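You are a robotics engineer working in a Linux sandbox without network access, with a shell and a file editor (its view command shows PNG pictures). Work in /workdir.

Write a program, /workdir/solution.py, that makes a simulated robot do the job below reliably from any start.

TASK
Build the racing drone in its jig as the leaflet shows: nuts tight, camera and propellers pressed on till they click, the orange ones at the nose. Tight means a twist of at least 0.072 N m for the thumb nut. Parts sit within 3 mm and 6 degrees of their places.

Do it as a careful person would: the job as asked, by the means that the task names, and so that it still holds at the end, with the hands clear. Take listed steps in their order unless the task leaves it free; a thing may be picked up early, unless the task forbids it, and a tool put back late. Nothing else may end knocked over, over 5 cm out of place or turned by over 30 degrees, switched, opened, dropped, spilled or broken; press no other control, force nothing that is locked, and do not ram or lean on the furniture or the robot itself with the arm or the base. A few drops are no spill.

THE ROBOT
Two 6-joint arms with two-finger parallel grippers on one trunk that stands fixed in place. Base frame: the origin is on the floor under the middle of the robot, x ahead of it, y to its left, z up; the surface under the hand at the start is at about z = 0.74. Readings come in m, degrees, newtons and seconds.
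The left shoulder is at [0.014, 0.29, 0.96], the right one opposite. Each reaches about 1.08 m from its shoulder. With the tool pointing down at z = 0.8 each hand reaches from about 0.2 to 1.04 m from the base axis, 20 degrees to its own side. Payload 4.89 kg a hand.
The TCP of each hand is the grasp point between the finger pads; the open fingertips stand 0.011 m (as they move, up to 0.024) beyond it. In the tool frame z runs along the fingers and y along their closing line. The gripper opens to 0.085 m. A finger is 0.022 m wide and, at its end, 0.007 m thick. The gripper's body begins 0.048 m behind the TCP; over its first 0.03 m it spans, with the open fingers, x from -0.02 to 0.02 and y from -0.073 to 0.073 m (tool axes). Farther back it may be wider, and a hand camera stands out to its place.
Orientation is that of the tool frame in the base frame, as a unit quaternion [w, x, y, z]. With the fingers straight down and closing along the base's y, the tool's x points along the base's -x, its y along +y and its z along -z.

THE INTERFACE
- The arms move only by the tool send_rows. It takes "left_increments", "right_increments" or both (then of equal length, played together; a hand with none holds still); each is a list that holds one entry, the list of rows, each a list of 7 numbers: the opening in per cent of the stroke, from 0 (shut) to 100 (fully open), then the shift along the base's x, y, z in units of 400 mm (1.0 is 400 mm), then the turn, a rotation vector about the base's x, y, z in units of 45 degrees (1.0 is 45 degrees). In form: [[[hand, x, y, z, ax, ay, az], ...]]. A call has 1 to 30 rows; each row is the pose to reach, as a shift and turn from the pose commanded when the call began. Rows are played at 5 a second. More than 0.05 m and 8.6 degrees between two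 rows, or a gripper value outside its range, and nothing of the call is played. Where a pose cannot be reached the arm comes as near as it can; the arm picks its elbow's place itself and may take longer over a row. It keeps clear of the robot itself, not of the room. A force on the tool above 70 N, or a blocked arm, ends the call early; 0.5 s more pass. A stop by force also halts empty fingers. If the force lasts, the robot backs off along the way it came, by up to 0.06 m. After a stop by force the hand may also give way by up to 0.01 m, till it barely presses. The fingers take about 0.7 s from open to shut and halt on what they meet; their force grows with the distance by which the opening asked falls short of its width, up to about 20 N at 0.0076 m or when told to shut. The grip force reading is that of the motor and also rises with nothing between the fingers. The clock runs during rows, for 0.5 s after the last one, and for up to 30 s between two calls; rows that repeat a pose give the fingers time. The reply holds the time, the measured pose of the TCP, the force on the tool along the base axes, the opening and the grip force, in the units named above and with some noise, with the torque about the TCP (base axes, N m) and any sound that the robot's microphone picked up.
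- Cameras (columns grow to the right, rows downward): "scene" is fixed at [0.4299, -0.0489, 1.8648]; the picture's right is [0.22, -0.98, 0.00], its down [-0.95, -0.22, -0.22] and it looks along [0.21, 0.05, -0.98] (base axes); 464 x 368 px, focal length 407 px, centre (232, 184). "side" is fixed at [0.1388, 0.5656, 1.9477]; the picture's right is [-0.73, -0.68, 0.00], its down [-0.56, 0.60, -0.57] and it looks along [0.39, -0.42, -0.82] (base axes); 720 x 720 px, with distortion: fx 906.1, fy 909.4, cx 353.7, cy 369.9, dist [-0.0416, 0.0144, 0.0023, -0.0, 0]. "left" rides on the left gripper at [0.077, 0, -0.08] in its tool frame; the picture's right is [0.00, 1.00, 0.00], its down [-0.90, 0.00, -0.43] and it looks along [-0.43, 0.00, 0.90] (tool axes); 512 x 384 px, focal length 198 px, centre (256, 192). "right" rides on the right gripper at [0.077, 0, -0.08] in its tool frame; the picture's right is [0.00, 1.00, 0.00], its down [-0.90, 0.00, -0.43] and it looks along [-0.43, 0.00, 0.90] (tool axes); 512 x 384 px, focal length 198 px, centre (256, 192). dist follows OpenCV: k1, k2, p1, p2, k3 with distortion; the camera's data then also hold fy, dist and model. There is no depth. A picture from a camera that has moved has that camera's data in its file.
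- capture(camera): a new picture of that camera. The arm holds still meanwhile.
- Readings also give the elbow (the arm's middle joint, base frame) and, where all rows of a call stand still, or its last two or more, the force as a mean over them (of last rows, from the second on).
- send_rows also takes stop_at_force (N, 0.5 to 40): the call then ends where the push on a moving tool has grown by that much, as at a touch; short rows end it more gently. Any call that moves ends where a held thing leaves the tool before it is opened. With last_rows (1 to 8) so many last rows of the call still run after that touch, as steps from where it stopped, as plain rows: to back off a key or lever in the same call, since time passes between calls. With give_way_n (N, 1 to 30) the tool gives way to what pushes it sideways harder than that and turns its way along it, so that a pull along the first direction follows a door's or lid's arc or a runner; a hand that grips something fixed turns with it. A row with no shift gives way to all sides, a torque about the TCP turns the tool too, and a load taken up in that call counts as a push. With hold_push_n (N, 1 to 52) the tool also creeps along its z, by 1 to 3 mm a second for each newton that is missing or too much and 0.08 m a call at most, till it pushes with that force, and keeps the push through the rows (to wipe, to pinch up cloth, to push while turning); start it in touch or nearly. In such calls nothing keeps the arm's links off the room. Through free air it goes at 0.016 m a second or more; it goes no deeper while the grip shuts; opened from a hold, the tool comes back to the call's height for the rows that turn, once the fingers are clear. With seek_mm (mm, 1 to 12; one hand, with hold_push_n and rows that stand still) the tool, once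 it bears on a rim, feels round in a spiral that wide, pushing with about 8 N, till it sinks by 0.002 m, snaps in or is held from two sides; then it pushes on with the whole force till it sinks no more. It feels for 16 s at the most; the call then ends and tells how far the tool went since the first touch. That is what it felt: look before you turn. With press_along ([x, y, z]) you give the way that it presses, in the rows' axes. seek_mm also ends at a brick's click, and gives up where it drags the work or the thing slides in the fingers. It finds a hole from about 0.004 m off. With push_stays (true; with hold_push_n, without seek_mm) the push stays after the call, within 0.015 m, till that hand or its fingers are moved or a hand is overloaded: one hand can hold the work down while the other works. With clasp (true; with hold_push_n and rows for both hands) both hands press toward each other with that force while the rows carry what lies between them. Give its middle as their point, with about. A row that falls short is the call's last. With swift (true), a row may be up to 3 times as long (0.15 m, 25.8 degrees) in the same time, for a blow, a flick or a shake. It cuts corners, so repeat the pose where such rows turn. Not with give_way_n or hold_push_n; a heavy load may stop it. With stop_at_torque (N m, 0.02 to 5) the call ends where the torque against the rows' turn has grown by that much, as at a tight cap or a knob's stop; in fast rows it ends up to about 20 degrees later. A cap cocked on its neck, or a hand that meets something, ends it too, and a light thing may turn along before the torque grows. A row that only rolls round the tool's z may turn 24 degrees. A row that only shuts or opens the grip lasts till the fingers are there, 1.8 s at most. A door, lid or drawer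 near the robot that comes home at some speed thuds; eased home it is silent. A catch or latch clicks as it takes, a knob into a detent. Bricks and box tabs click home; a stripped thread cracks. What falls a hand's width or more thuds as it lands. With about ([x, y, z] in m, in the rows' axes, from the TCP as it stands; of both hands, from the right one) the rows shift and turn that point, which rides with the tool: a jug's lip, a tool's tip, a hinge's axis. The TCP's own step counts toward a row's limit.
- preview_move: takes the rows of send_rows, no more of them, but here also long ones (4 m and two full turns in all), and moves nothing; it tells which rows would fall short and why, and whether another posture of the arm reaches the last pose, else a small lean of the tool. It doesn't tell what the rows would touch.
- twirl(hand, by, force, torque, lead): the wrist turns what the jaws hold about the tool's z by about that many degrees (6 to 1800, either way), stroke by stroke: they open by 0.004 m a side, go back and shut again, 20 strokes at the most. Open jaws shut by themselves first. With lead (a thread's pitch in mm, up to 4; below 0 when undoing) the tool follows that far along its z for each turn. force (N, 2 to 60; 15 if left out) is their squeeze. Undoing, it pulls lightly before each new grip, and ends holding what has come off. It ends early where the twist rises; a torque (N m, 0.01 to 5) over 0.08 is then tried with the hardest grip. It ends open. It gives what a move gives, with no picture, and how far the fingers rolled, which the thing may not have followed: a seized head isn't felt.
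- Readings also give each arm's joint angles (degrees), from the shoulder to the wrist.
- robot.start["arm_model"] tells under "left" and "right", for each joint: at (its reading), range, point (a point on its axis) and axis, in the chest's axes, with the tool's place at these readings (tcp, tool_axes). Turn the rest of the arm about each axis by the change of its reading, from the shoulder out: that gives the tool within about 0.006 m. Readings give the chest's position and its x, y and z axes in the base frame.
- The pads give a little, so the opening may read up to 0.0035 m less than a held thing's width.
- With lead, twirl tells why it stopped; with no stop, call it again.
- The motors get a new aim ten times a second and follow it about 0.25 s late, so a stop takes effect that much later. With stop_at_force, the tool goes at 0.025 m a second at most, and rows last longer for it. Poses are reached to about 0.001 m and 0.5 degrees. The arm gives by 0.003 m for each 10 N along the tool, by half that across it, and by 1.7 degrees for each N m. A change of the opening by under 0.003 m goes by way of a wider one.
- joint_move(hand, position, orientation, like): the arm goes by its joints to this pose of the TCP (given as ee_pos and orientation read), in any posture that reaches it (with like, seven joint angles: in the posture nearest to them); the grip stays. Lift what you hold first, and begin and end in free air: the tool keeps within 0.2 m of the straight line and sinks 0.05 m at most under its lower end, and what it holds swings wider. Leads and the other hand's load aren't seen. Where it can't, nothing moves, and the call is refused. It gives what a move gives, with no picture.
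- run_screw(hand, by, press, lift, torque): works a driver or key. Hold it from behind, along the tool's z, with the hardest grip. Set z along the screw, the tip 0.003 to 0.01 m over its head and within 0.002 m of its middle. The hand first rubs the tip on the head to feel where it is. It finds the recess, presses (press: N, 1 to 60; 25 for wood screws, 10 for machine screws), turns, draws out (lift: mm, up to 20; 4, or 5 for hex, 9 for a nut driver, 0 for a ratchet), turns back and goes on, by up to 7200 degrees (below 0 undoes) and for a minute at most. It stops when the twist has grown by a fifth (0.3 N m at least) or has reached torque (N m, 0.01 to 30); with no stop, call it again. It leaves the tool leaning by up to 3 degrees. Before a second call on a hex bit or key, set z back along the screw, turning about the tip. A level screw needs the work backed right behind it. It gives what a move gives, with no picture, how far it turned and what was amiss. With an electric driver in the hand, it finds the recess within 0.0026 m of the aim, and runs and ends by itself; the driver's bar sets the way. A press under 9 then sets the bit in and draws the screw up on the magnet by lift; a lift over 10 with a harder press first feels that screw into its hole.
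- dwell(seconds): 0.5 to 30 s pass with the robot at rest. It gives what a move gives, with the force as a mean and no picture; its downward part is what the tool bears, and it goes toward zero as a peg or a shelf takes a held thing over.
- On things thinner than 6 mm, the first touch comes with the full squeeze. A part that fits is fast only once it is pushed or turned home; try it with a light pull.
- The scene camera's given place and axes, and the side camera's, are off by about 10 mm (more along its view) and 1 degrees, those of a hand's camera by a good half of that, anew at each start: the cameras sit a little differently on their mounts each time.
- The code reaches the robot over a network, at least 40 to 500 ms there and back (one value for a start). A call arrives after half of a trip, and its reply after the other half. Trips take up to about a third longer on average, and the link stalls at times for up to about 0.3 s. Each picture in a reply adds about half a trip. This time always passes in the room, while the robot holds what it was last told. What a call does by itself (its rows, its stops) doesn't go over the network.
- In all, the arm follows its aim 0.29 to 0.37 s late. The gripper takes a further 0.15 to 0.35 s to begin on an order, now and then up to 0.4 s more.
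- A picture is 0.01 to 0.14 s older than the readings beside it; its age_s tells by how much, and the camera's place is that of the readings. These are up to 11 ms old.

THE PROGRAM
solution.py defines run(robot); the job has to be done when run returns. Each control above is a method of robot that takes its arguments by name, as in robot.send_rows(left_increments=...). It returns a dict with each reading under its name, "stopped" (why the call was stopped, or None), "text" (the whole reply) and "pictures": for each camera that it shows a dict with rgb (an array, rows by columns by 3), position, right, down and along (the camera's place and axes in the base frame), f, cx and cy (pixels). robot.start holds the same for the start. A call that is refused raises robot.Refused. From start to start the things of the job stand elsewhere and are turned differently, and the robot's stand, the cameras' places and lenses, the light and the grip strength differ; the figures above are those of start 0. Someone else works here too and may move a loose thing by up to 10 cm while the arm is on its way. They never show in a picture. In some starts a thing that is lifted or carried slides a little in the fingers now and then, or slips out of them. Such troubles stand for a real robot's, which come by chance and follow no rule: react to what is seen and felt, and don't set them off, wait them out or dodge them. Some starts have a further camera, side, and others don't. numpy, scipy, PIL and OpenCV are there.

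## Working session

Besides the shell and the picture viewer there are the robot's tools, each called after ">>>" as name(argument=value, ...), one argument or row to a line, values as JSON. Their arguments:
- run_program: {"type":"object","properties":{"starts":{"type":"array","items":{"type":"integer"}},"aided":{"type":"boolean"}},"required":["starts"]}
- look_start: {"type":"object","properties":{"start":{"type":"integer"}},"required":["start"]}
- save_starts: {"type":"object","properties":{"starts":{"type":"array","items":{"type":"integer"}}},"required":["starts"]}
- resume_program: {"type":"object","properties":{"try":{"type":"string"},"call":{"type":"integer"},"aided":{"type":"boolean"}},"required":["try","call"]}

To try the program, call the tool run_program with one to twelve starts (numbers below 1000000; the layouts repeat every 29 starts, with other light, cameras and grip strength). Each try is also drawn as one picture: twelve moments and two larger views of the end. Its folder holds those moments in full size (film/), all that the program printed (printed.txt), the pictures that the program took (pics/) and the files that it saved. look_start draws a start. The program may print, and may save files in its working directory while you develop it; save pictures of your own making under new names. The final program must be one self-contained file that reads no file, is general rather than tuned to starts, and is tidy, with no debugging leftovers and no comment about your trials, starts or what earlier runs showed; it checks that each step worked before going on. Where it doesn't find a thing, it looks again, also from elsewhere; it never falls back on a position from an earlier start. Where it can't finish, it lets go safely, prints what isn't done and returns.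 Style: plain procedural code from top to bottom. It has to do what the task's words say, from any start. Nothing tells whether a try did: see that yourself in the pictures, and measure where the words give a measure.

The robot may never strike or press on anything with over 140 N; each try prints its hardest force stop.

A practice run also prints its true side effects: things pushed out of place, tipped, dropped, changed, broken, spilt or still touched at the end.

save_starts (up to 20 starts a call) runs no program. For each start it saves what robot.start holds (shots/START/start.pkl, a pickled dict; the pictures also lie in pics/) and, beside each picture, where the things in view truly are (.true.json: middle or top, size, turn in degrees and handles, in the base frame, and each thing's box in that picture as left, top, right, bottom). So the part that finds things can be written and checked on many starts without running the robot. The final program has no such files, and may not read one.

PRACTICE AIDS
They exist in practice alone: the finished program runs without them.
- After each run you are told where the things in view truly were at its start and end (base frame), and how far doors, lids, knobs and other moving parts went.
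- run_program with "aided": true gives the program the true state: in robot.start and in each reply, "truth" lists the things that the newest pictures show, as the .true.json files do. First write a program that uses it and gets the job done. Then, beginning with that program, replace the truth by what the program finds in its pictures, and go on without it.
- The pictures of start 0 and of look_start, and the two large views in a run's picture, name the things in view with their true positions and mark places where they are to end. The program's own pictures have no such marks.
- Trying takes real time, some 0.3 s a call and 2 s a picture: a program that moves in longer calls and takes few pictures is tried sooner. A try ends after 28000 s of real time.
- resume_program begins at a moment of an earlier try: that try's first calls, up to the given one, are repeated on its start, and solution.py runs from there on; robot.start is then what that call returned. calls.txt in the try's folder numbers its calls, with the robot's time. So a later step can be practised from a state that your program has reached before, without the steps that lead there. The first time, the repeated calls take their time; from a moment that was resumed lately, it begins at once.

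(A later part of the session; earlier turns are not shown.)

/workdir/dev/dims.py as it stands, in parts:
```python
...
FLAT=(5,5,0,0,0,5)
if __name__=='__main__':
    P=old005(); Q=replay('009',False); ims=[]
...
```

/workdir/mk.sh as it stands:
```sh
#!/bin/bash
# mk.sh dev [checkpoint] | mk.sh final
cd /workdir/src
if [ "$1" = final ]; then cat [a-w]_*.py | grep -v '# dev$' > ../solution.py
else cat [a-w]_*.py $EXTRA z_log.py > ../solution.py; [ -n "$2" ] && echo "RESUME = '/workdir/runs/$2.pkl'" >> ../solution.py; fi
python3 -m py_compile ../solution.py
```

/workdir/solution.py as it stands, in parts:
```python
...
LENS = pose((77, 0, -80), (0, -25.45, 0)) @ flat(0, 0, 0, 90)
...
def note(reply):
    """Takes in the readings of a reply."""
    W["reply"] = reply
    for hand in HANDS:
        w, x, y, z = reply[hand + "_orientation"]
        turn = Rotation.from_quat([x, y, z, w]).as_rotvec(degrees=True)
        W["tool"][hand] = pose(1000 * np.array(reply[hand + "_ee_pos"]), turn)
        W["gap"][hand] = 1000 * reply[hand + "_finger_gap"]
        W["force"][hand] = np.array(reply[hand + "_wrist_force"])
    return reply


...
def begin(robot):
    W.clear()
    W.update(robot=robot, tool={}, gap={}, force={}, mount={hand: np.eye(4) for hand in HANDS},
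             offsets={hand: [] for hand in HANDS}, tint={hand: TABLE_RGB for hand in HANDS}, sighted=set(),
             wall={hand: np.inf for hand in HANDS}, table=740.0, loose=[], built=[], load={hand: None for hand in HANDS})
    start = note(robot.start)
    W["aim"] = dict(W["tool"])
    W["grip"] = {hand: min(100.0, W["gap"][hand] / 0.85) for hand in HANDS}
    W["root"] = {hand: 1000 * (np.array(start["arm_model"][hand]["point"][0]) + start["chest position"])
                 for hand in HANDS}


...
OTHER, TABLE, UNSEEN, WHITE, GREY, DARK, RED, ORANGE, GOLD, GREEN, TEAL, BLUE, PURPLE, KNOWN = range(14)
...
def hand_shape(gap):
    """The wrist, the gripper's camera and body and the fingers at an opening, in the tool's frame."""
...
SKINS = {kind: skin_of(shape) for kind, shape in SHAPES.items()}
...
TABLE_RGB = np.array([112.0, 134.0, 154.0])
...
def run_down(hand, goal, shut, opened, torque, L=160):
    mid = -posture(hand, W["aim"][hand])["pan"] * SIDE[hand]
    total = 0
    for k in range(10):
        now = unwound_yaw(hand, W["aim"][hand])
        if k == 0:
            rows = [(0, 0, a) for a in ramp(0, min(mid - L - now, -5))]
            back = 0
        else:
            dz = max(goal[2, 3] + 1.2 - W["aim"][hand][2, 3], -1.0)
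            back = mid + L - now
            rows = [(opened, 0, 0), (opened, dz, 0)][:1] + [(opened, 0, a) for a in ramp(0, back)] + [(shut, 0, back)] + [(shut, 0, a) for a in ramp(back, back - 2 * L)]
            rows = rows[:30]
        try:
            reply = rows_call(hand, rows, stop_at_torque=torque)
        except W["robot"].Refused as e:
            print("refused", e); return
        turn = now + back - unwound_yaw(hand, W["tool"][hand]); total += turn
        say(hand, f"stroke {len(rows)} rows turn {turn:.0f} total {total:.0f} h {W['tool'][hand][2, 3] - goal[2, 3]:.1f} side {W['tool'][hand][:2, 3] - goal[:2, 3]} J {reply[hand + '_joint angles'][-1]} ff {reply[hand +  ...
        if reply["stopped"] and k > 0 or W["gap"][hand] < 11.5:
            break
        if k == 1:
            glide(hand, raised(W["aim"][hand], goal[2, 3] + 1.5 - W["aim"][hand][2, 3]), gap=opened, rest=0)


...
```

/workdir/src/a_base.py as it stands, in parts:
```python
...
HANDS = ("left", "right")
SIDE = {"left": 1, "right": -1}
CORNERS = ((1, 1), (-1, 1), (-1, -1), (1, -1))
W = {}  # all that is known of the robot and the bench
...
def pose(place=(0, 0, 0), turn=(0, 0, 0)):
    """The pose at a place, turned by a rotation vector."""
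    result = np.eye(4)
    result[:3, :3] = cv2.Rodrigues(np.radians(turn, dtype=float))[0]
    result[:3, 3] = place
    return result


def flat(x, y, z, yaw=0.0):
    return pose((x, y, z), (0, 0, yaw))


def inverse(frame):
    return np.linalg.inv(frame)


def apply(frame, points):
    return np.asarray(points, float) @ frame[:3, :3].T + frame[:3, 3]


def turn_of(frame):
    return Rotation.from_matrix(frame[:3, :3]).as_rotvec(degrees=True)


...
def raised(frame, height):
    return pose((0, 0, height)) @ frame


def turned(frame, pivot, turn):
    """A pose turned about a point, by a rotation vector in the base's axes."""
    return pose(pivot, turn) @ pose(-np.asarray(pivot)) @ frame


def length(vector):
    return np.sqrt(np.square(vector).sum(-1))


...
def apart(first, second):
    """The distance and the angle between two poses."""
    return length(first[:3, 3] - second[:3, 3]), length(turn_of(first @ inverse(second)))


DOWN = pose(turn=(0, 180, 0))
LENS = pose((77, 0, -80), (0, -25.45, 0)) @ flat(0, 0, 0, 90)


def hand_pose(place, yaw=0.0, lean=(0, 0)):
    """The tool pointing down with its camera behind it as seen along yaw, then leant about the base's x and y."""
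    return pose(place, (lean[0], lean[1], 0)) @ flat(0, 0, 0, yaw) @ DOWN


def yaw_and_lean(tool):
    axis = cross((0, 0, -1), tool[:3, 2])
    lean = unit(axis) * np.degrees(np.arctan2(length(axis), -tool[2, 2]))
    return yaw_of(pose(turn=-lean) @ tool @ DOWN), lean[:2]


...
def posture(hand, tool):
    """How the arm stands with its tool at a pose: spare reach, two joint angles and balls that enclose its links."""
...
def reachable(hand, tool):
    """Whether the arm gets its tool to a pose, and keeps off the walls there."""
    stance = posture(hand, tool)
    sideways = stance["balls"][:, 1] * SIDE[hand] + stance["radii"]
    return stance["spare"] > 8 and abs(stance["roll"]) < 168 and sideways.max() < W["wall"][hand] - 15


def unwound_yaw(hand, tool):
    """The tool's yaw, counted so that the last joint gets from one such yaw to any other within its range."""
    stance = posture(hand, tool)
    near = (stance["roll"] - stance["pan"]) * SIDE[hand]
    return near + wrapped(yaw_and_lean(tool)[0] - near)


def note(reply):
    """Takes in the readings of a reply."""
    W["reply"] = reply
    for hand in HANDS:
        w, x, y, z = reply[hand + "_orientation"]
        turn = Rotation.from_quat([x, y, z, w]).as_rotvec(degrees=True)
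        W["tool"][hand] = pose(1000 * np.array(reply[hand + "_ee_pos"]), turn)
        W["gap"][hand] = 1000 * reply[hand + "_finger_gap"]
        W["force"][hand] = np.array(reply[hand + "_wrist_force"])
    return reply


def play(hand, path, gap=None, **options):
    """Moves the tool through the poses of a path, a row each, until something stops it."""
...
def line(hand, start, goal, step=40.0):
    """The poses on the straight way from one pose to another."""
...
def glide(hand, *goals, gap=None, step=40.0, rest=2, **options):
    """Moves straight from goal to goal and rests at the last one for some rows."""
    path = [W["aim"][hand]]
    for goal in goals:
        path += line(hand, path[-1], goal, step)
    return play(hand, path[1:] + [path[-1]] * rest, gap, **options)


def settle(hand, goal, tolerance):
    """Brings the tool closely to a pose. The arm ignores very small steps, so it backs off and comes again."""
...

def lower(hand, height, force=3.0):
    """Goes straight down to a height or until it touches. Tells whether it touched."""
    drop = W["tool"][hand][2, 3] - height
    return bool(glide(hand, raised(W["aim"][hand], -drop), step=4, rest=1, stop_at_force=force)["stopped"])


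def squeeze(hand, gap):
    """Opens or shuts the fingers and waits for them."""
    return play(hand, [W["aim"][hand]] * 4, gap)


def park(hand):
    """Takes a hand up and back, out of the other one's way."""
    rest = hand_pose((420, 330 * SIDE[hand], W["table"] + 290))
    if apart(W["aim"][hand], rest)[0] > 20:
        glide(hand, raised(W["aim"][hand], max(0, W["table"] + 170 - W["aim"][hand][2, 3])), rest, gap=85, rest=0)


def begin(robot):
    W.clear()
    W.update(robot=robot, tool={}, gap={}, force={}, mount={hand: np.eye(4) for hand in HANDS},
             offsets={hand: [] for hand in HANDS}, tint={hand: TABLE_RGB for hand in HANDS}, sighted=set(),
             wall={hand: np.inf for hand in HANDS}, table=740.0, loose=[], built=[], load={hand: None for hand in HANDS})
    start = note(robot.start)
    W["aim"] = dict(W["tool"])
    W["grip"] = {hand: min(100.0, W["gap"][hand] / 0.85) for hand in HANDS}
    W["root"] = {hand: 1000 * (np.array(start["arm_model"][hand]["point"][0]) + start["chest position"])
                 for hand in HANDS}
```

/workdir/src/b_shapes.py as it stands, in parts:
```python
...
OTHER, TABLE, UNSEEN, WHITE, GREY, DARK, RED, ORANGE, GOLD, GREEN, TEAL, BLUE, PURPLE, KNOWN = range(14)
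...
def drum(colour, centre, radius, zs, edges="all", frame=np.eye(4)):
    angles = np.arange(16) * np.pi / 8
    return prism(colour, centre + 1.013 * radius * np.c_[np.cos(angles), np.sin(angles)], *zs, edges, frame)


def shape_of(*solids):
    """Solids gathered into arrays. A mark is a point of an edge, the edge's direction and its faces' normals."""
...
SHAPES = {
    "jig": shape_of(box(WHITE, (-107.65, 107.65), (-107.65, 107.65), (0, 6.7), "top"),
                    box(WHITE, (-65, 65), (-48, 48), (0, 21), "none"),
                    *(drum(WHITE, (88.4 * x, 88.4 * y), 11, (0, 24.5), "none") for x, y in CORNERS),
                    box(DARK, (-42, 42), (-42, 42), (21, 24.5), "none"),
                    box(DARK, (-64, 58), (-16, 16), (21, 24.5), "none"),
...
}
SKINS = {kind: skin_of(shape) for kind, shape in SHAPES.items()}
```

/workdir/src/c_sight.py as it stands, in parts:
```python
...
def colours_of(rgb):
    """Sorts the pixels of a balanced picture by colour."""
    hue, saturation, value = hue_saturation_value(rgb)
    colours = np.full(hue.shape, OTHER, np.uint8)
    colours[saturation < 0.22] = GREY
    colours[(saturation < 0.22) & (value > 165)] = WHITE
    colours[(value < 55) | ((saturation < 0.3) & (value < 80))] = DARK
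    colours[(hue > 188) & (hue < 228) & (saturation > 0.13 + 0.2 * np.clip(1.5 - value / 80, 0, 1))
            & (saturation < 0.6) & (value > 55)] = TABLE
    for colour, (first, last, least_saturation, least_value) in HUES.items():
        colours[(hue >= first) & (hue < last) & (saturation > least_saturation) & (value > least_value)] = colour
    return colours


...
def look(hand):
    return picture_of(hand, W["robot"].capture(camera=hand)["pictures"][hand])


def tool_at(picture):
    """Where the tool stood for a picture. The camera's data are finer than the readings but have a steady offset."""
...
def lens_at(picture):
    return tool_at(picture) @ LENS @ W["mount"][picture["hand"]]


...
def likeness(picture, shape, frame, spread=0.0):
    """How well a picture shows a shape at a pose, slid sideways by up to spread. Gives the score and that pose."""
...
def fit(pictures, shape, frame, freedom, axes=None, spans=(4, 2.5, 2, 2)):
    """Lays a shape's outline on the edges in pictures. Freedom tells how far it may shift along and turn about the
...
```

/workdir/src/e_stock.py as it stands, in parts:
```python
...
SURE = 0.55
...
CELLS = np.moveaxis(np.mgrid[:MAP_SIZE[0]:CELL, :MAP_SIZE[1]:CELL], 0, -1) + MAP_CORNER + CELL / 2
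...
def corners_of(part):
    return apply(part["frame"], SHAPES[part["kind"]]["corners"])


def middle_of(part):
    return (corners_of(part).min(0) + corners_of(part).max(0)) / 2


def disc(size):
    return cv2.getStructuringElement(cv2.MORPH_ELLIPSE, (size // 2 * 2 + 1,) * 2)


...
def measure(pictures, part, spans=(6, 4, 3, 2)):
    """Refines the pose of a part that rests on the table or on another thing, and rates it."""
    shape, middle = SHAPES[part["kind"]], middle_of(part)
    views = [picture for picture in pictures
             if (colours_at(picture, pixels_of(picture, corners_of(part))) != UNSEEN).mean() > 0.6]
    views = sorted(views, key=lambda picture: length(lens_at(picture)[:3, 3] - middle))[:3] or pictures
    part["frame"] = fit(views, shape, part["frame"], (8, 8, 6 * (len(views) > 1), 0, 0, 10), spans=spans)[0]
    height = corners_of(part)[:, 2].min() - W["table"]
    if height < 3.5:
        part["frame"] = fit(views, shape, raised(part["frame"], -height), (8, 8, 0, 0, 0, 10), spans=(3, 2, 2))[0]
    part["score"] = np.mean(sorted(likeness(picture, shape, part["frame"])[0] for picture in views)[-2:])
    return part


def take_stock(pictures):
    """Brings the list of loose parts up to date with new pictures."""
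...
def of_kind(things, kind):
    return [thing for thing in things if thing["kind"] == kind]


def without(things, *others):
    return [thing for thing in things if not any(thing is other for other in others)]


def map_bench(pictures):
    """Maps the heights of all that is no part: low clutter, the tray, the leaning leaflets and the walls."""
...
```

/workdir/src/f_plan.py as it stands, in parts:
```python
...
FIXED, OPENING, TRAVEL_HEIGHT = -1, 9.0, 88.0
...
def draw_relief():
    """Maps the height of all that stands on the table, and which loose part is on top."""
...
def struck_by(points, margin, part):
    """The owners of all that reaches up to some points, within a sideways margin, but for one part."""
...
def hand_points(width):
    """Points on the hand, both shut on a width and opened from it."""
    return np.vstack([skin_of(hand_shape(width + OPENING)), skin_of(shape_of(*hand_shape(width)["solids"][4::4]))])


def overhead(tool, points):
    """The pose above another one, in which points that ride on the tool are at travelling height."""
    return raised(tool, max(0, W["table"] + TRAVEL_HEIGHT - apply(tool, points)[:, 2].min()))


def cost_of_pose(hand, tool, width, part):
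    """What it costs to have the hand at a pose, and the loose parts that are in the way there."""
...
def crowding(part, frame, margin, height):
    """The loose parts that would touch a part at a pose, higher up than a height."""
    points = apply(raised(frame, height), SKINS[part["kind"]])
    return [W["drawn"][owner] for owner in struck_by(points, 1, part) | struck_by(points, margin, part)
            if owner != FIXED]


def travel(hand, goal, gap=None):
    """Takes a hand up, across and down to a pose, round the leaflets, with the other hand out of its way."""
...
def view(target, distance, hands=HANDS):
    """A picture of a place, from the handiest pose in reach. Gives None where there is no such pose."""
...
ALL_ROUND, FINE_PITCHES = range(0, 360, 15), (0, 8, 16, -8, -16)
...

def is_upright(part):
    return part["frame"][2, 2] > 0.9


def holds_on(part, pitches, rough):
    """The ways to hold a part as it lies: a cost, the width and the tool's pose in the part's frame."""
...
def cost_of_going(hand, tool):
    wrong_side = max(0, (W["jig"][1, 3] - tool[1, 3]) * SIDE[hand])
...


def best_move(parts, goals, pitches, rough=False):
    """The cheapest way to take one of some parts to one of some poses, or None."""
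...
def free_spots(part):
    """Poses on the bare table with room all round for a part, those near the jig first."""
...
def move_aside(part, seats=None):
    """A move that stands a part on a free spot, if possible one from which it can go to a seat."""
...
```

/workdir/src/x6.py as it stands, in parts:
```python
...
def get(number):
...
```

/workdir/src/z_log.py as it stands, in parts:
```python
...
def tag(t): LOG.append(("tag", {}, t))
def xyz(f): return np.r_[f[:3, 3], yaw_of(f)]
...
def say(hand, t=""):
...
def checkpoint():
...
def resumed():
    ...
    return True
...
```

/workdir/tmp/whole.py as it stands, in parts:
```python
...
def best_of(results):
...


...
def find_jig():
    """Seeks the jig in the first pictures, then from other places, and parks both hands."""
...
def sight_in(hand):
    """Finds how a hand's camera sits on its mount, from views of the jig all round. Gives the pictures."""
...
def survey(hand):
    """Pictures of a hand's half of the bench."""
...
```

```bash
cd /workdir; python3 - <<'E'
def sub(f,a,b,n=1):
    s=open(f).read(); assert s.count(a)>=1,(f,a); open(f,'w').write(s.replace(a,b))
sub('src/c_sight.py',"""        colours[(hue >= first) & (hue < last) & (saturation > least_saturation) & (value > least_value)] = colour
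""","""        colours[(hue >= first) & (hue < last) & (saturation > least_saturation) & (value > least_value)] = colour
    colours[(hue > 35) & (hue < 64) & (saturation > 0.22) & (value > 250)] = GOLD
""")
sub('src/a_base.py',"""    W["reply"] = reply
""","""    W["reply"] = reply
    W["heard"] += str(reply.get("heard", ""))
""")
sub('src/a_base.py','''W.update(robot=robot, tool={},''','''W.update(robot=robot, heard="", tool={},''')
sub('src/a_base.py','''def lower(hand, height, force=3.0):
    """Goes straight down to a height or until it touches. Tells whether it touched."""
    drop = W["tool"][hand][2, 3] - height
    return bool(glide(hand, raised(W["aim"][hand], -drop), step=4, rest=1, stop_at_force=force)["stopped"])
''','''def lower(hand, stages, force=3.0):
    """Goes straight down until it touches, in stages: each a height and the step by which it is approached."""
    path, top = [W["aim"][hand]], W["tool"][hand][2, 3]
    for height, step in stages:
        if height < top:
            path += line(hand, path[-1], raised(path[-1], height - top), step)
            top = height
    return bool(play(hand, path[1:] + path[-1:], stop_at_force=force)["stopped"])
''')
sub('src/e_stock.py','''    part["frame"] = fit(views, shape, part["frame"], (8, 8, 6 * (len(views) > 1), 0, 0, 10), spans=spans)[0]
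    height = corners_of(part)[:, 2].min() - W["table"]
    if height < 3.5:
        part["frame"] = fit(views, shape, raised(part["frame"], -height), (8, 8, 0, 0, 0, 10), spans=(3, 2, 2))[0]
''','''    yaw = 0 if part["kind"] in ("nut", "standoff") and is_upright(part) else 10
    part["frame"] = fit(views, shape, part["frame"], (8, 8, 6 * (len(views) > 1), 0, 0, yaw), spans=spans)[0]
    height = corners_of(part)[:, 2].min() - W["table"]
    part["raw"] = height  # dev
    if height < (1.7 if part["kind"] == "standoff" else 3.5):
        part["frame"] = fit(views, shape, raised(part["frame"], -height), (8, 8, 0, 0, 0, yaw), spans=(3, 2, 2))[0]
''')
s=open('src/f_plan.py').read()
a='''def is_upright(part):
    return part["frame"][2, 2] > 0.9


'''
assert a in s; open('src/f_plan.py','w').write(s.replace(a,''))
sub('src/e_stock.py','def disc(size):',a+'def disc(size):')
sub('src/b_shapes.py','SKINS = {','WINDINGS = shape_of(drum(ORANGE, (0, 0), 11.1, (-0.3, -0.2)))  # of the motor under a propeller\nSKINS = {')
E
cat > src/g_work.py <<'E'


# ---------------------------------------------------------------- picking a part up

def examine(pictures, part):
    """Measures a part from close by. Tells whether it lies as it was thought to."""
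    if not any(part is other for other in W["loose"]):
        return False
    shape, before, middle = SHAPES[part["kind"]], part["frame"], middle_of(part)
    if len(pictures) == 1:
        ways = [likeness(pictures[0], shape, turned(before, middle, (0, 0, yaw)), 10) for yaw in (0, 90, 180, 270)]
    else:
        sight = middle - lens_at(pictures[0])[:3, 3]
        ways = [likeness(pictures[1], shape, pose(sight * rise / sight[2]) @ before) for rise in (0, -9, -6, -3, 3, 6, 9)]
    part["frame"] = best_of((score + 0.1 * (number == 0), frame) for number, (score, frame) in enumerate(ways))[1]
    measure(pictures, part)
    print("  examine", part["kind"], np.round([way[0] for way in ways], 2), xyz(part["frame"]), round(part["score"], 2), "moved", middle_of(part) - middle, "raw", round(part["raw"], 1))  # dev
    if part["score"] < 0.3:
        W["loose"] = without(W["loose"], part)
        take_stock(pictures[-1:])
    return part["score"] >= 0.3 and length(middle_of(part) - middle) < 15 and apart(before, part["frame"])[1] < 20


def beside(hand, tool, width):
    """A free pose to one side of another, for a second view of what lies under it."""
    sides = sorted((tool @ pose((0, shift, 0)) for shift in (80, -80)), key=lambda side: apart(side, W["aim"][hand])[0])
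    return next((side for side in sides if reachable(hand, side)
                 and not struck_by(apply(raised(side, -4), hand_points(width)), 11, None)), tool)


def pick_up(move):
    """Looks at a part from two places, grips it and lifts it. Tells whether the hand holds it."""
    part, hand, width, hold = move["part"], move["hand"], move["width"], move["hold"]
    travel(hand, beside(hand, overhead(part["frame"] @ hold, hand_points(width)), width), width + OPENING)
    tag("A " + part["kind"])  # dev
    pictures = [look(hand)]
    take_stock(pictures)
    if not examine(pictures, part):
        return False
    travel(hand, raised(part["frame"] @ hold, 26))
    tag("B " + part["kind"])  # dev
    pictures.append(look(hand))
    if not examine(pictures, part):
        return False
    draw_relief()
    grip = part["frame"] @ hold
    if cost_of_pose(hand, grip, width, part)[0] > 100:
        print("  no room")  # dev
        return False
    glide(hand, raised(grip, 16), rest=0)
    touched = glide(hand, grip, step=4, stop_at_force=4)["stopped"]
    if not touched and settle(hand, grip, 0.9):
        squeeze(hand, 0)
        say(hand, "shut")  # dev
        if abs(W["gap"][hand] - width) < 3:
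            slip = (inverse(grip) @ W["tool"][hand])[:3, 3]
            load = {"kind": part["kind"], "hold": hold @ pose(slip * (1, 0, 1)), "width": W["gap"][hand]}
            W["load"][hand], W["loose"] = load, without(W["loose"], part)
            load["seen"] = seen_in_hand(hand, inverse(load["hold"]))[0]
            glide(hand, raised(W["aim"][hand], 10), step=5, rest=0)
            return True
        squeeze(hand, width + OPENING)
    say(hand, "grip failed")  # dev
    part["failures"] = part.get("failures", 0) + 1
    return False


def seen_in_hand(hand, near):
    """The load's pose in the tool's frame as a new picture shows it, and the share of its outline that was met."""
    tag("load " + W["load"][hand]["kind"])  # dev
    picture, shape = look(hand), SHAPES[W["load"][hand]["kind"]]
    tool = tool_at(picture)
    frame, _, met = fit([picture], shape, tool @ near, (2, 0.5, 2, 0.5, 4, 0.5), tool @ PINCH, spans=(7, 5, 3, 2, 2))
    return inverse(tool) @ frame, met


def has_slid(hand):
    """Whether the load no longer sits in the fingers as it was gripped."""
    load = W["load"][hand]
    seen, met = seen_in_hand(hand, load["seen"])
    change = inverse(PINCH) @ seen @ inverse(load["seen"]) @ PINCH
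    print("  load", change[:3, 3], turn_of(change), round(met, 2), "gap", round(W["gap"][hand] - load["width"], 1))  # dev
    return length(change[:3, 3]) > 2 or length(turn_of(change)) > 5 or met < 0.2


def still_holds(hand):
    """Whether a hand has its load. One that has lost it is opened."""
    if abs(W["gap"][hand] - W["load"][hand]["width"]) > 3:
        say(hand, "LOST")  # dev
        W["load"][hand] = None
        squeeze(hand, 30)
    return W["load"][hand] is not None


# ---------------------------------------------------------------- putting a part down or on

def let_go(hand, frame):
    """Opens the fingers and lifts them clear. Gives the part as it should now stand."""
    load, W["load"][hand] = W["load"][hand], None
    squeeze(hand, load["width"] + OPENING)
    glide(hand, raised(W["aim"][hand], 10), raised(W["aim"][hand], 40), step=15)
    return {"kind": load["kind"], "frame": frame, "score": SURE}


def put_down(hand, goal):
    """Stands the load on the table."""
    tool = goal @ W["load"][hand]["hold"]
    travel(hand, raised(tool, 18))
    if still_holds(hand):
        has_slid(hand)  # dev
        lower(hand, [(tool[2, 3] + 6, 3), (tool[2, 3] - 6, 1.5)], 2.5)
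        say(hand, f"put down {W['tool'][hand][2, 3] - tool[2, 3]:.1f}")  # dev
        W["loose"].append(let_go(hand, goal))


def set_aside(hand):
    """Stands the load on the handiest free spot."""
    load = W["load"][hand]
    draw_relief()
    goals = sum(free_spots({"kind": load["kind"], "frame": W["tool"][hand] @ inverse(load["hold"])}), [])
    goals = [goal for goal in goals if cost_of_pose(hand, goal @ load["hold"], round(load["width"]), None)[0] < 20]
    put_down(hand, min(goals, key=lambda goal: cost_of_going(hand, goal @ load["hold"])))


SEATING = {  # heights over the seat: where a part engages and where it comes to rest; and how closely it is aimed
    "arm": (48, 0, 0.7), "speed controller": (24, 0, 0.7), "flight controller": (15, 0, 0.7), "camera": (7.5, 0, 0.6),
    "standoff": (42, 0, 0.6), "top plate": (12, 0, 0.7), "nut": (8.5, 3.3, 0.4),
    "orange propeller": (9, 0, 0.4), "teal propeller": (9, 0, 0.4),
}
TIGHT = 0.12  # N m


def slip_on(hand, goal):
    """Lowers the load over its studs or into its socket, feeling for them where it bears on a rim.
    Tells whether it has gone down as far as it should."""
    (entry, rest, tolerance), level = SEATING[W["load"][hand]["kind"]], goal[2, 3]
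    settle(hand, raised(goal, entry + 4), tolerance)
    say(hand, "settled")  # dev
    touched = lower(hand, [(level + entry - 3, 1), (level + rest + 3, 3), (level + rest - 4, 1)])
    height = W["tool"][hand][2, 3] - level - rest
    say(hand, f"touch {height:.1f} side {W['tool'][hand][:2, 3] - goal[:2, 3]}")  # dev
    for _ in range(3):
        if height < 1.6 or abs(W["gap"][hand] - W["load"][hand]["width"]) > 3:
            break
        play(hand, [W["aim"][hand]] * 3, hold_push_n=6, seek_mm=3, press_along=[0, 0, -1])
        before, height = height, W["tool"][hand][2, 3] - level - rest
        say(hand, f"seek {height:.1f} side {W['tool'][hand][:2, 3] - goal[:2, 3]}")  # dev
        if height > before - 1.5:
            break
    return touched and -2.5 < height < (4 if clicks(W["load"][hand]["kind"]) else 1.8)


def clicks(kind):
    return kind == "camera" or kind.endswith("propeller")


def press_home(hand):
    """Presses the load down, harder each time, until it clicks. Tells whether it did."""
    for force in (10, 18, 26):
        if "snap" not in W["heard"] and "click" not in W["heard"]:
            lower(hand, [(W["tool"][hand][2, 3] - 5 - force / 3, 1)], force)
            say(hand, f"press {force}")  # dev
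    return "snap" in W["heard"] or "click" in W["heard"]


def stroke(hand):
    """Opens the fingers, rolls them back, grips a nut lightly and rolls it clockwise until it resists.
    Tells whether it did."""
    start = W["aim"][hand]
    back = 160 - posture(hand, start)["pan"] * SIDE[hand] - unwound_yaw(hand, start)
    rows = [[gap / 0.85, 0, 0, 0, 0, 0, float(yaw) / 45]
            for gap, first, last in ((20, 0, back), (10.5, back, back - 320))
            for yaw in np.linspace(first, last, int(abs(last - first) / 23.9) + 2)]
    reply = note(W["robot"].send_rows(**{hand + "_increments": [rows]}, stop_at_torque=0.05))
    W["aim"][hand] = W["tool"][hand] if reply["stopped"] else turned(start, start[:3, 3], (0, 0, back - 320))
    W["grip"][hand] = rows[-1][0]
    say(hand, f"stroke {W['tool'][hand][:3, 3]}")  # dev
    return bool(reply["stopped"])


def tighten(hand, goal):
    """Runs a nut down its stud with a light grip, then twists it tight. Tells whether it is tight."""
    squeeze(hand, 20)
    glide(hand, hand_pose((*W["tool"][hand][:2, 3], goal[2, 3] + 0.8), yaw_and_lean(W["aim"][hand])[0]), rest=1)
    for _ in range(8):
        if stroke(hand) or W["gap"][hand] < 12:
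            break
    for _ in range(4):
        reply = note(W["robot"].twirl(hand=hand, by=720, force=15, torque=TIGHT, lead=0.5))
        W["aim"][hand] = W["tool"][hand]
        say(hand, f"twirl {W['tool'][hand][2, 3] - goal[2, 3]:.1f}")  # dev
        if reply["stopped"]:
            return "torque" in reply["stopped"]
    return False


def sits(hand, part):
    """Whether a new picture shows a part in its seat."""
    tag("seated " + part["kind"])  # dev
    picture, shape = look(hand), SHAPES[part["kind"]]
    frame, _, met = fit([picture], shape, part["frame"], (2, 2, 0, 0, 0, 3))
    print("  seated", xyz(inverse(part["frame"]) @ frame), round(met, 2), round(likeness(picture, shape, frame)[0], 2))  # dev
    return met > 0.25 and apart(frame, part["frame"])[0] < 4


def put_on(hand, seat):
    """Puts the load in its seat and fastens it. Tells whether it is there; if not, it is a loose part again."""
    kind, goal = W["load"][hand]["kind"], seat @ W["load"][hand]["hold"]
    hover = raised(goal, SEATING[kind][0] + 9)
    travel(hand, hover)
    if not still_holds(hand):
        return False
    W["heard"] = ""
    if has_slid(hand) or not slip_on(hand, goal):
        say(hand, "NOT ON")  # dev
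        if still_holds(hand):
            tag("not on"); look(hand)  # dev
            glide(hand, raised(W["aim"][hand], hover[2, 3] - W["aim"][hand][2, 3]), step=3, rest=0)
            set_aside(hand)
        return False
    tag("on"); look(hand)  # dev
    fast = tighten(hand, goal) if kind == "nut" else not clicks(kind) or press_home(hand)
    part = let_go(hand, seat)
    if sits(hand, part):
        W["built"].append(part)
        part["fast"] = fast
        return True
    print("  NOT SEATED")  # dev
    return False


# ---------------------------------------------------------------- the job

def steps():
    """The leaflet's steps: the kind of part, and the poses that it may have in its seat."""
    jig = W["jig"]
    return ([("arm", [jig @ flat(0, 0, 24.7, yaw)]) for yaw in (-45, 45, -135, 135)]
            + [("speed controller", [jig @ flat(0, 0, 30.3)]), ("flight controller", [jig @ flat(0, 0, 39.5)]),
               ("camera", [jig @ flat(-50.8, 0, 24.8)])]
            + [("standoff", [jig @ flat(34 * x, 34 * y, 30.2, yaw) for yaw in ALL_ROUND]) for x, y in CORNERS]
            + [("top plate", [jig @ flat(0, 0, 60.5, yaw) for yaw in (0, 180)])]
            + [("nut", [jig @ flat(34 * x, 34 * y, 63.7, yaw) for yaw in ALL_ROUND]) for x, y in CORNERS]
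            + [(("teal" if abs(yaw) < 90 else "orange") + " propeller",
                [jig @ flat(0, 0, 0, yaw) @ flat(125, 0, 49.8, turn) for turn in (0, 180)])
               for yaw in (45, -45, 135, -135)])


def on_shaft(seats):
    """A propeller's seats, moved to where a picture shows the motor: the arms have some play."""
    tag("motor")  # dev
    picture = view(seats[0][:3, 3], 150)
    if picture:
        frame, _, met = fit([picture], WINDINGS, seats[0], (3, 3, 0, 0, 0, 0), spans=(6, 4, 3, 2, 2))
        print("  motor", (frame - seats[0])[:2, 3], round(met, 2))  # dev
        if met > 0.5:
            return [frame @ inverse(seats[0]) @ seat for seat in seats]
    return seats


def hunt(kind, near):
    """Looks over the bench for a kind of part, first round a place."""
    places = CELLS[::45, ::55][W["bare"][::45, ::55]]
    for place in [near[:2], *places[length(places - near[:2]).argsort()]]:
        tag("hunt " + kind)  # dev
        picture = view(np.append(place, W["table"]), 280)
        if picture:
            take_stock([picture])
        print("  hunt", kind, place, picture is not None)  # dev
        if of_kind(W["loose"], kind):
            return True
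    return False


def next_move(kind, seats):
    """The move that seats a part of a kind, or else one that makes way for it; and whether it is the former."""
    draw_relief()
    parts = of_kind(W["loose"], kind)
    move = best_move(parts, seats, (0,) if kind == "nut" else FINE_PITCHES)
    final = move is not None
    for part in sorted(parts, key=lambda part: part.get("failures", 0)):
        move = move or move_aside(part, seats)
    for _ in range(3):
        if move:
            part = move["part"]
            others = move["in the way"] + crowding(part, part["frame"], 2, 10) + crowding(part, move["goal"], 5, 0)
            clearing = move_aside(others[0]) if others else None
            if clearing:
                move, final = clearing, False
    return move, final


def install(kind, seats):
    """Brings a part of a kind to its seat. Tells whether it is there."""
    near = W["jig"][:3, 3]
    if kind.endswith("propeller"):
        seats = on_shaft(seats)
    for _ in range(12):
        if not of_kind(W["loose"], kind) and not hunt(kind, near):
            return False
        move, final = next_move(kind, seats)
        if move is None:
            print("NO MOVE", [xyz(part["frame"]) for part in of_kind(W["loose"], kind)])  # dev
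            return False
        hand, near = move["hand"], middle_of(move["part"])
        print("MOVE", move["part"]["kind"], hand, "final" if final else "aside", round(move["cost"]), xyz(move["part"]["frame"]), "tool", np.r_[yaw_and_lean(move["part"]["frame"] @ move["hold"])], "->", xyz(move["goal"]), np.r_[yaw_and_lean(move["goal"] @ move["hold"])])  # dev
        if not pick_up(move):
            continue
        if not final:
            put_down(hand, move["goal"])
        elif put_on(hand, move["goal"]):
            return True
        near = W["tool"][hand][:3, 3]
    return False


def prepare():
    """Finds the jig, sights in both cameras and takes stock of the bench."""
    if resumed():  # dev
        return True  # dev
    if not find_jig():
        return False
    round_jig, over_bench = [], []
    for hand in HANDS:
        tag("cal")  # dev
        round_jig += sight_in(hand)
        tag("survey")  # dev
        over_bench += survey(hand)
        park(hand)
    take_stock(over_bench)
    map_bench(over_bench + round_jig)
    print("jig", xyz(W["jig"]), "stock", [(part["kind"], round(float(part["score"]), 2)) for part in W["loose"]])  # dev
    return len(W["sighted"]) == 2


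def run(robot):
    begin(robot)
    if prepare():
        for kind, seats in steps()[len(W["built"]):]:
            checkpoint()  # dev
            if not install(kind, seats):
                print("Not done:", kind)
                break
    for hand in HANDS:
        park(hand)
    print("built", len(W["built"]), "loose ones", [part["kind"] for part in W["built"] if not part["fast"]])  # dev
E
python3 - <<'E'
s=open('/workdir/src/a_base.py').read()
s=s.replace("LENS = pose((77, 0, -80), (0, -25.45, 0)) @ flat(0, 0, 0, 90)\n","LENS = pose((77, 0, -80), (0, -25.45, 0)) @ flat(0, 0, 0, 90)\nPINCH = pose((0, 0, 21))  # where the fingertips hold a part\n")
open('/workdir/src/a_base.py','w').write(s)
E
./mk.sh dev; python3 -c "import pyflakes" 2>&1; grep -n "lower(" src/[a-w]*.py
```

```text
Traceback (most recent call last):
  File "<string>", line 1, in <module>
    import pyflakes
ModuleNotFoundError: No module named 'pyflakes'
src/a_base.py:201:def lower(hand, stages, force=3.0):
src/g_work.py:111:        lower(hand, [(tool[2, 3] + 6, 3), (tool[2, 3] - 6, 1.5)], 2.5)
src/g_work.py:139:    touched = lower(hand, [(level + entry - 3, 1), (level + rest + 3, 3), (level + rest - 4, 1)])
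src/g_work.py:161:            lower(hand, [(W["tool"][hand][2, 3] - 5 - force / 3, 1)], force)
```

```bash
cd /workdir; cat > dev/mock.py <<'E'
"""dev: a crude kinematic stand-in for the robot, to run the logic offline"""
import sys,os,pickle,time,types
import numpy as np, cv2
src=open('/workdir/solution.py').read(); G={'__name__':'s'}; exec(compile(src,'/workdir/solution.py','exec'),G)
globals().update({k:v for k,v in G.items() if not k.startswith('__')})
RGB={WHITE:(215,213,205),GREY:(130,130,135),DARK:(25,25,28),RED:(190,25,25),ORANGE:(235,120,30),GOLD:(190,150,35),GREEN:(20,90,45),TEAL:(20,170,170),BLUE:(20,80,190),PURPLE:(90,30,150)}
class Refused(Exception): pass
class Mock:
    Refused=Refused
    def __init__(s,layout,hook=None):
        K=pickle.load(open(f'/workdir/tmp/W{layout}.pkl','rb')); s.K=K; s.hook=hook
        s.parts=[dict(kind=p['kind'],frame=p['frame'].copy()) for p in K['loose']]; s.jig=K['jig']
        st=pickle.load(open(f'/workdir/shots/{layout}/start.pkl','rb'))
        s.tool={h:hand_pose(1000*np.array(st[h+'_ee_pos'])) for h in HANDS}; s.gap={h:85. for h in HANDS}; s.held={h:None for h in HANDS}; s.t=0; s.turns=0; s.n=0
        s.start=s.reply(); s.start.update({k:st[k] for k in ('arm_model','chest position')}); s.start['pictures']={h:s.shot(h) for h in HANDS}
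    def reply(s,stopped=None,**kw):
        r=dict(stopped=stopped,text=stopped or '',clock=round(s.t,1),pictures={},**kw)
        for h in HANDS:
            x,y,z,w=Rotation.from_matrix(s.tool[h][:3,:3]).as_quat()
            r.update({h+'_ee_pos':list(s.tool[h][:3,3]/1000),h+'_orientation':[w,x,y,z],h+'_finger_gap':s.gap[h]/1000,h+'_wrist_force':[0,0,0],h+'_torque':[0,0,0],h+'_finger_force':0})
        return r
    def shot(s,h):
        lens=s.tool[h]@LENS; S=2; im=np.empty((384*S,512*S,3),np.uint8); im[:]=TABLE_RGB; inv=inverse(lens); items=[]
        for sh,f in [(SHAPES['jig'],s.jig),(hand_shape(s.gap[h]),s.tool[h])]+[(SHAPES[p['kind']],p['frame']) for p in s.parts]:
            for so in sh['solids'][(3 if f is s.tool[h] else 0):]:
                c=apply(f,so['corners']); q=apply(inv,c)
                if q[:,2].min()>3 or f is s.tool[h]: items.append((c[:,2].max()-(30 if f is s.tool[h] else 0),q,so['colour']))
        for _,q,col in sorted(items,key=lambda i:i[0]):
            px=((q[:,:2]/np.maximum(q[:,2:],5)*198+(256,192))*S-0.5).clip(-4000,4000)
            cv2.fillConvexPoly(im,cv2.convexHull(np.rint(px*16).astype(np.int32)),RGB[col],cv2.LINE_8,4)
        im=cv2.GaussianBlur(cv2.resize(im,(512,384),interpolation=cv2.INTER_AREA),(0,0),0.6)
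        return dict(rgb=im,position=lens[:3,3]/1000,right=lens[:3,0],down=lens[:3,1],along=lens[:3,2],f=198.,cx=256,cy=192)
    def capture(s,camera): s.t+=.3; return dict(stopped=None,text='',pictures={camera:s.shot(camera)})
    def floor(s,p):
        l=inverse(s.jig)@p['frame']; r=length(l[:2,3])
        z={'arm':(3,24.7),'speed controller':(3,30.3),'flight controller':(3,39.5),'camera':(60,24.8),'standoff':(52,30.2),'top plate':(3,60.5),'nut':(52,67),'orange propeller':(128,49.8),'teal propeller':(128,49.8)}[p['kind']]
        if r<z[0] and p['frame'][2,2]>.9 and l[2,3]>z[1]-6: return p['frame'][2,3]-740-z[1]
        return apply(p['frame'],SHAPES[p['kind']]['corners'])[:,2].min()-740
    def grip(s,h,want):
        if s.held[h]:
            if want>s.gap[h]: s.held[h]=None; s.gap[h]=want
            return
        if want<s.gap[h]:
            for p in s.parts:
                q=apply(inverse(s.tool[h])@p['frame'],SKINS[p['kind']]); q=q[(abs(q[:,0])<11)&(q[:,2]<24)&(q[:,2]>-14)&(abs(q[:,1])<s.gap[h]/2+1)]
                if len(q) and np.ptp(q[:,1])>want:
                    p['frame']=pose(-s.tool[h][:3,1]*(q[:,1].max()+q[:,1].min())/2)@p['frame']
                    s.held[h]=(p,inverse(s.tool[h])@p['frame']); s.gap[h]=np.ptp(q[:,1]); return
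        s.gap[h]=want
    def send_rows(s,left_increments=None,right_increments=None,**o):
        h='left' if left_increments else 'right'; rows=(left_increments or right_increments)[0]; st=s.tool[h]; s.t+=.8; s.n+=1
        assert 1<=len(rows)<=30,len(rows)
        for r in rows:
            assert 0<=r[0]<=100 and all(isinstance(v,(int,float)) for v in r),r
            g=pose(np.array(r[1:4])*400)@turned(st,st[:3,3],np.array(r[4:])*45); d,a=apart(g,s.tool[h])
            assert d<=50 and (a<=8.6 or (a<=24 and d<.01)),(d,a)
            if not posture(h,g)['spare']>0: print('MOCK out of reach',g[:3,3])
            s.tool[h]=g; s.t+=.2
            if s.held[h]:
                p,rel=s.held[h]; p['frame']=g@rel
                if 'stop_at_torque' in o:
                    s.turns+=a
                    if s.turns>2150: s.turns=0; p['frame']=raised(p['frame'],803.7-p['frame'][2,3]); s.held[h]=(p,inverse(g)@p['frame']); return s.reply('the torque grew')
                elif s.floor(p)<-.01 and 'stop_at_force' in o:
                    s.tool[h]=raised(g,-s.floor(p)); p['frame']=s.tool[h]@rel
                    return s.reply('force',**({'heard':'snap'} if clicks(p['kind']) else {}))
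                if s.hook and s.hook(s,h,p): s.held[h]=None; s.gap[h]=0; return s.reply('the held thing left the tool')
            s.grip(h,r[0]*.85)
        return s.reply()
    def twirl(s,hand,**o): s.t+=13; s.held[hand]=None; s.gap[hand]=22; return s.reply('the twist at the wrist rose to the torque asked for')
if __name__=='__main__':
    os.makedirs('/workdir/tmp/m',exist_ok=True); os.chdir('/workdir/tmp/m')
    for l in sys.argv[1:]:
        m=Mock(int(l)); G['LOG'].clear(); G['run'](m); print(l,'sim time',round(m.t),m.n)
E
ls tmp/W*.pkl; time python3 dev/mock.py 0; tail -30 tmp/m/out.txt | cut -c1-200
```

```text
tmp/W0.pkl
tmp/W1.pkl
tmp/W10.pkl
tmp/W14.pkl
tmp/W19.pkl
tmp/W23.pkl
tmp/W27.pkl
tmp/W3.pkl
tmp/W4.pkl
tmp/W9.pkl
real 34 cpu 35 built 11 loose ones []

0 sim time 583 254
  examine top plate [0.88 0.81 0.84 0.86 0.78 0.69 0.59] [ 641.21 -458.25  740.     46.62] 0.92 moved [-0.11 -0.07  0.  ] raw 0.0
  #332 t=522.6 r=0 shut: err [0. 0. 0.] F [0 0 0] T [0, 0, 0] gap 48.0 
  #333 t=524.2 r=0 grip failed: err [0. 0. 0.] F [0 0 0] T [0, 0, 0] gap 49.0 
MOVE top plate right final 212 [ 641.21 -458.25  740.     46.62] tool [-43.38  -0.    -0.  ] -> [766.91 -30.06 800.5    0.05] [-89.95  -0.    -0.  ]
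  examine top plate [0.98 0.07 0.98 0.07] [ 641.35 -458.24  740.     46.67] 0.97 moved [0.14 0.01 0.  ] raw 0.0
  examine top plate [0.88 0.81 0.84 0.86 0.78 0.69 0.59] [ 641.24 -458.25  740.     46.62] 0.92 moved [-0.11 -0.02  0.  ] raw 0.0
  #340 t=533.8 r=0 shut: err [0. 0. 0.] F [0 0 0] T [0, 0, 0] gap 48.0 
  #341 t=535.4 r=0 grip failed: err [0. 0. 0.] F [0 0 0] T [0, 0, 0] gap 49.0 
MOVE top plate right final 242 [ 641.24 -458.25  740.     46.62] tool [-43.38  -0.    -0.  ] -> [766.91 -30.06 800.5    0.05] [-89.95  -0.    -0.  ]
  examine top plate [0.98 0.08 0.98 0.08] [ 641.37 -458.23  740.     46.68] 0.97 moved [0.13 0.02 0.  ] raw 0.0
  examine top plate [0.88 0.81 0.84 0.86 0.78 0.69 0.59] [ 641.26 -458.25  740.     46.64] 0.92 moved [-0.11 -0.02  0.  ] raw 0.0
  #348 t=544.8 r=0 shut: err [0. 0. 0.] F [0 0 0] T [0, 0, 0] gap 48.0 
  #349 t=546.4 r=0 grip failed: err [0. 0. 0.] F [0 0 0] T [0, 0, 0] gap 49.0 
MOVE top plate right final 272 [ 641.26 -458.25  740.     46.64] tool [-43.36  -0.    -0.  ] -> [766.91 -30.06 800.5    0.05] [-89.95  -0.    -0.  ]
  examine top plate [0.98 0.08 0.98 0.08] [ 641.35 -458.19  740.     46.63] 0.98 moved [0.09 0.06 0.  ] raw 0.0
  examine top plate [0.88 0.81 0.84 0.86 0.78 0.69 0.59] [ 641.26 -458.22  740.     46.62] 0.92 moved [-0.1  -0.03  0.  ] raw 0.0
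  #356 t=555.8 r=0 shut: err [0. 0. 0.] F [0 0 0] T [0, 0, 0] gap 48.0 
  #357 t=557.4 r=0 grip failed: err [0. 0. 0.] F [0 0 0] T [0, 0, 0] gap 49.0 
MOVE top plate right final 302 [ 641.26 -458.22  740.     46.62] tool [-43.38  -0.    -0.  ] -> [766.91 -30.06 800.5    0.05] [-89.95  -0.    -0.  ]
  examine top plate [0.98 0.08 0.98 0.08] [ 641.39 -458.21  740.     46.67] 0.97 moved [0.14 0.01 0.  ] raw 0.0
  examine top plate [0.86 0.8  0.83 0.84 0.77 0.69 0.59] [ 641.27 -458.22  740.     46.63] 0.92 moved [-0.12 -0.01  0.  ] raw 0.0
  #364 t=566.8 r=0 shut: err [0. 0. 0.] F [0 0 0] T [0, 0, 0] gap 48.0 
  #365 t=568.4 r=0 grip failed: err [0. 0. 0.] F [0 0 0] T [0, 0, 0] gap 49.0 
MOVE top plate right final 332 [ 641.27 -458.22  740.     46.63] tool [-43.37  -0.    -0.  ] -> [766.91 -30.06 800.5    0.05] [-89.95  -0.    -0.  ]
  examine top plate [0.98 0.08 0.98 0.08] [ 641.41 -458.2   740.     46.67] 0.97 moved [0.13 0.02 0.  ] raw 0.0
  examine top plate [0.86 0.8  0.83 0.84 0.77 0.69 0.59] [ 641.29 -458.2   740.     46.63] 0.92 moved [-0.12 -0.01  0.  ] raw 0.0
  #372 t=577.8 r=0 shut: err [0. 0. 0.] F [0 0 0] T [0, 0, 0] gap 48.0 
  #373 t=579.4 r=0 grip failed: err [0. 0. 0.] F [0 0 0] T [0, 0, 0] gap 49.0 
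Not done: top plate
built 11 loose ones []
real	0m34.781s
user	0m34.432s
sys	0m0.941s
```

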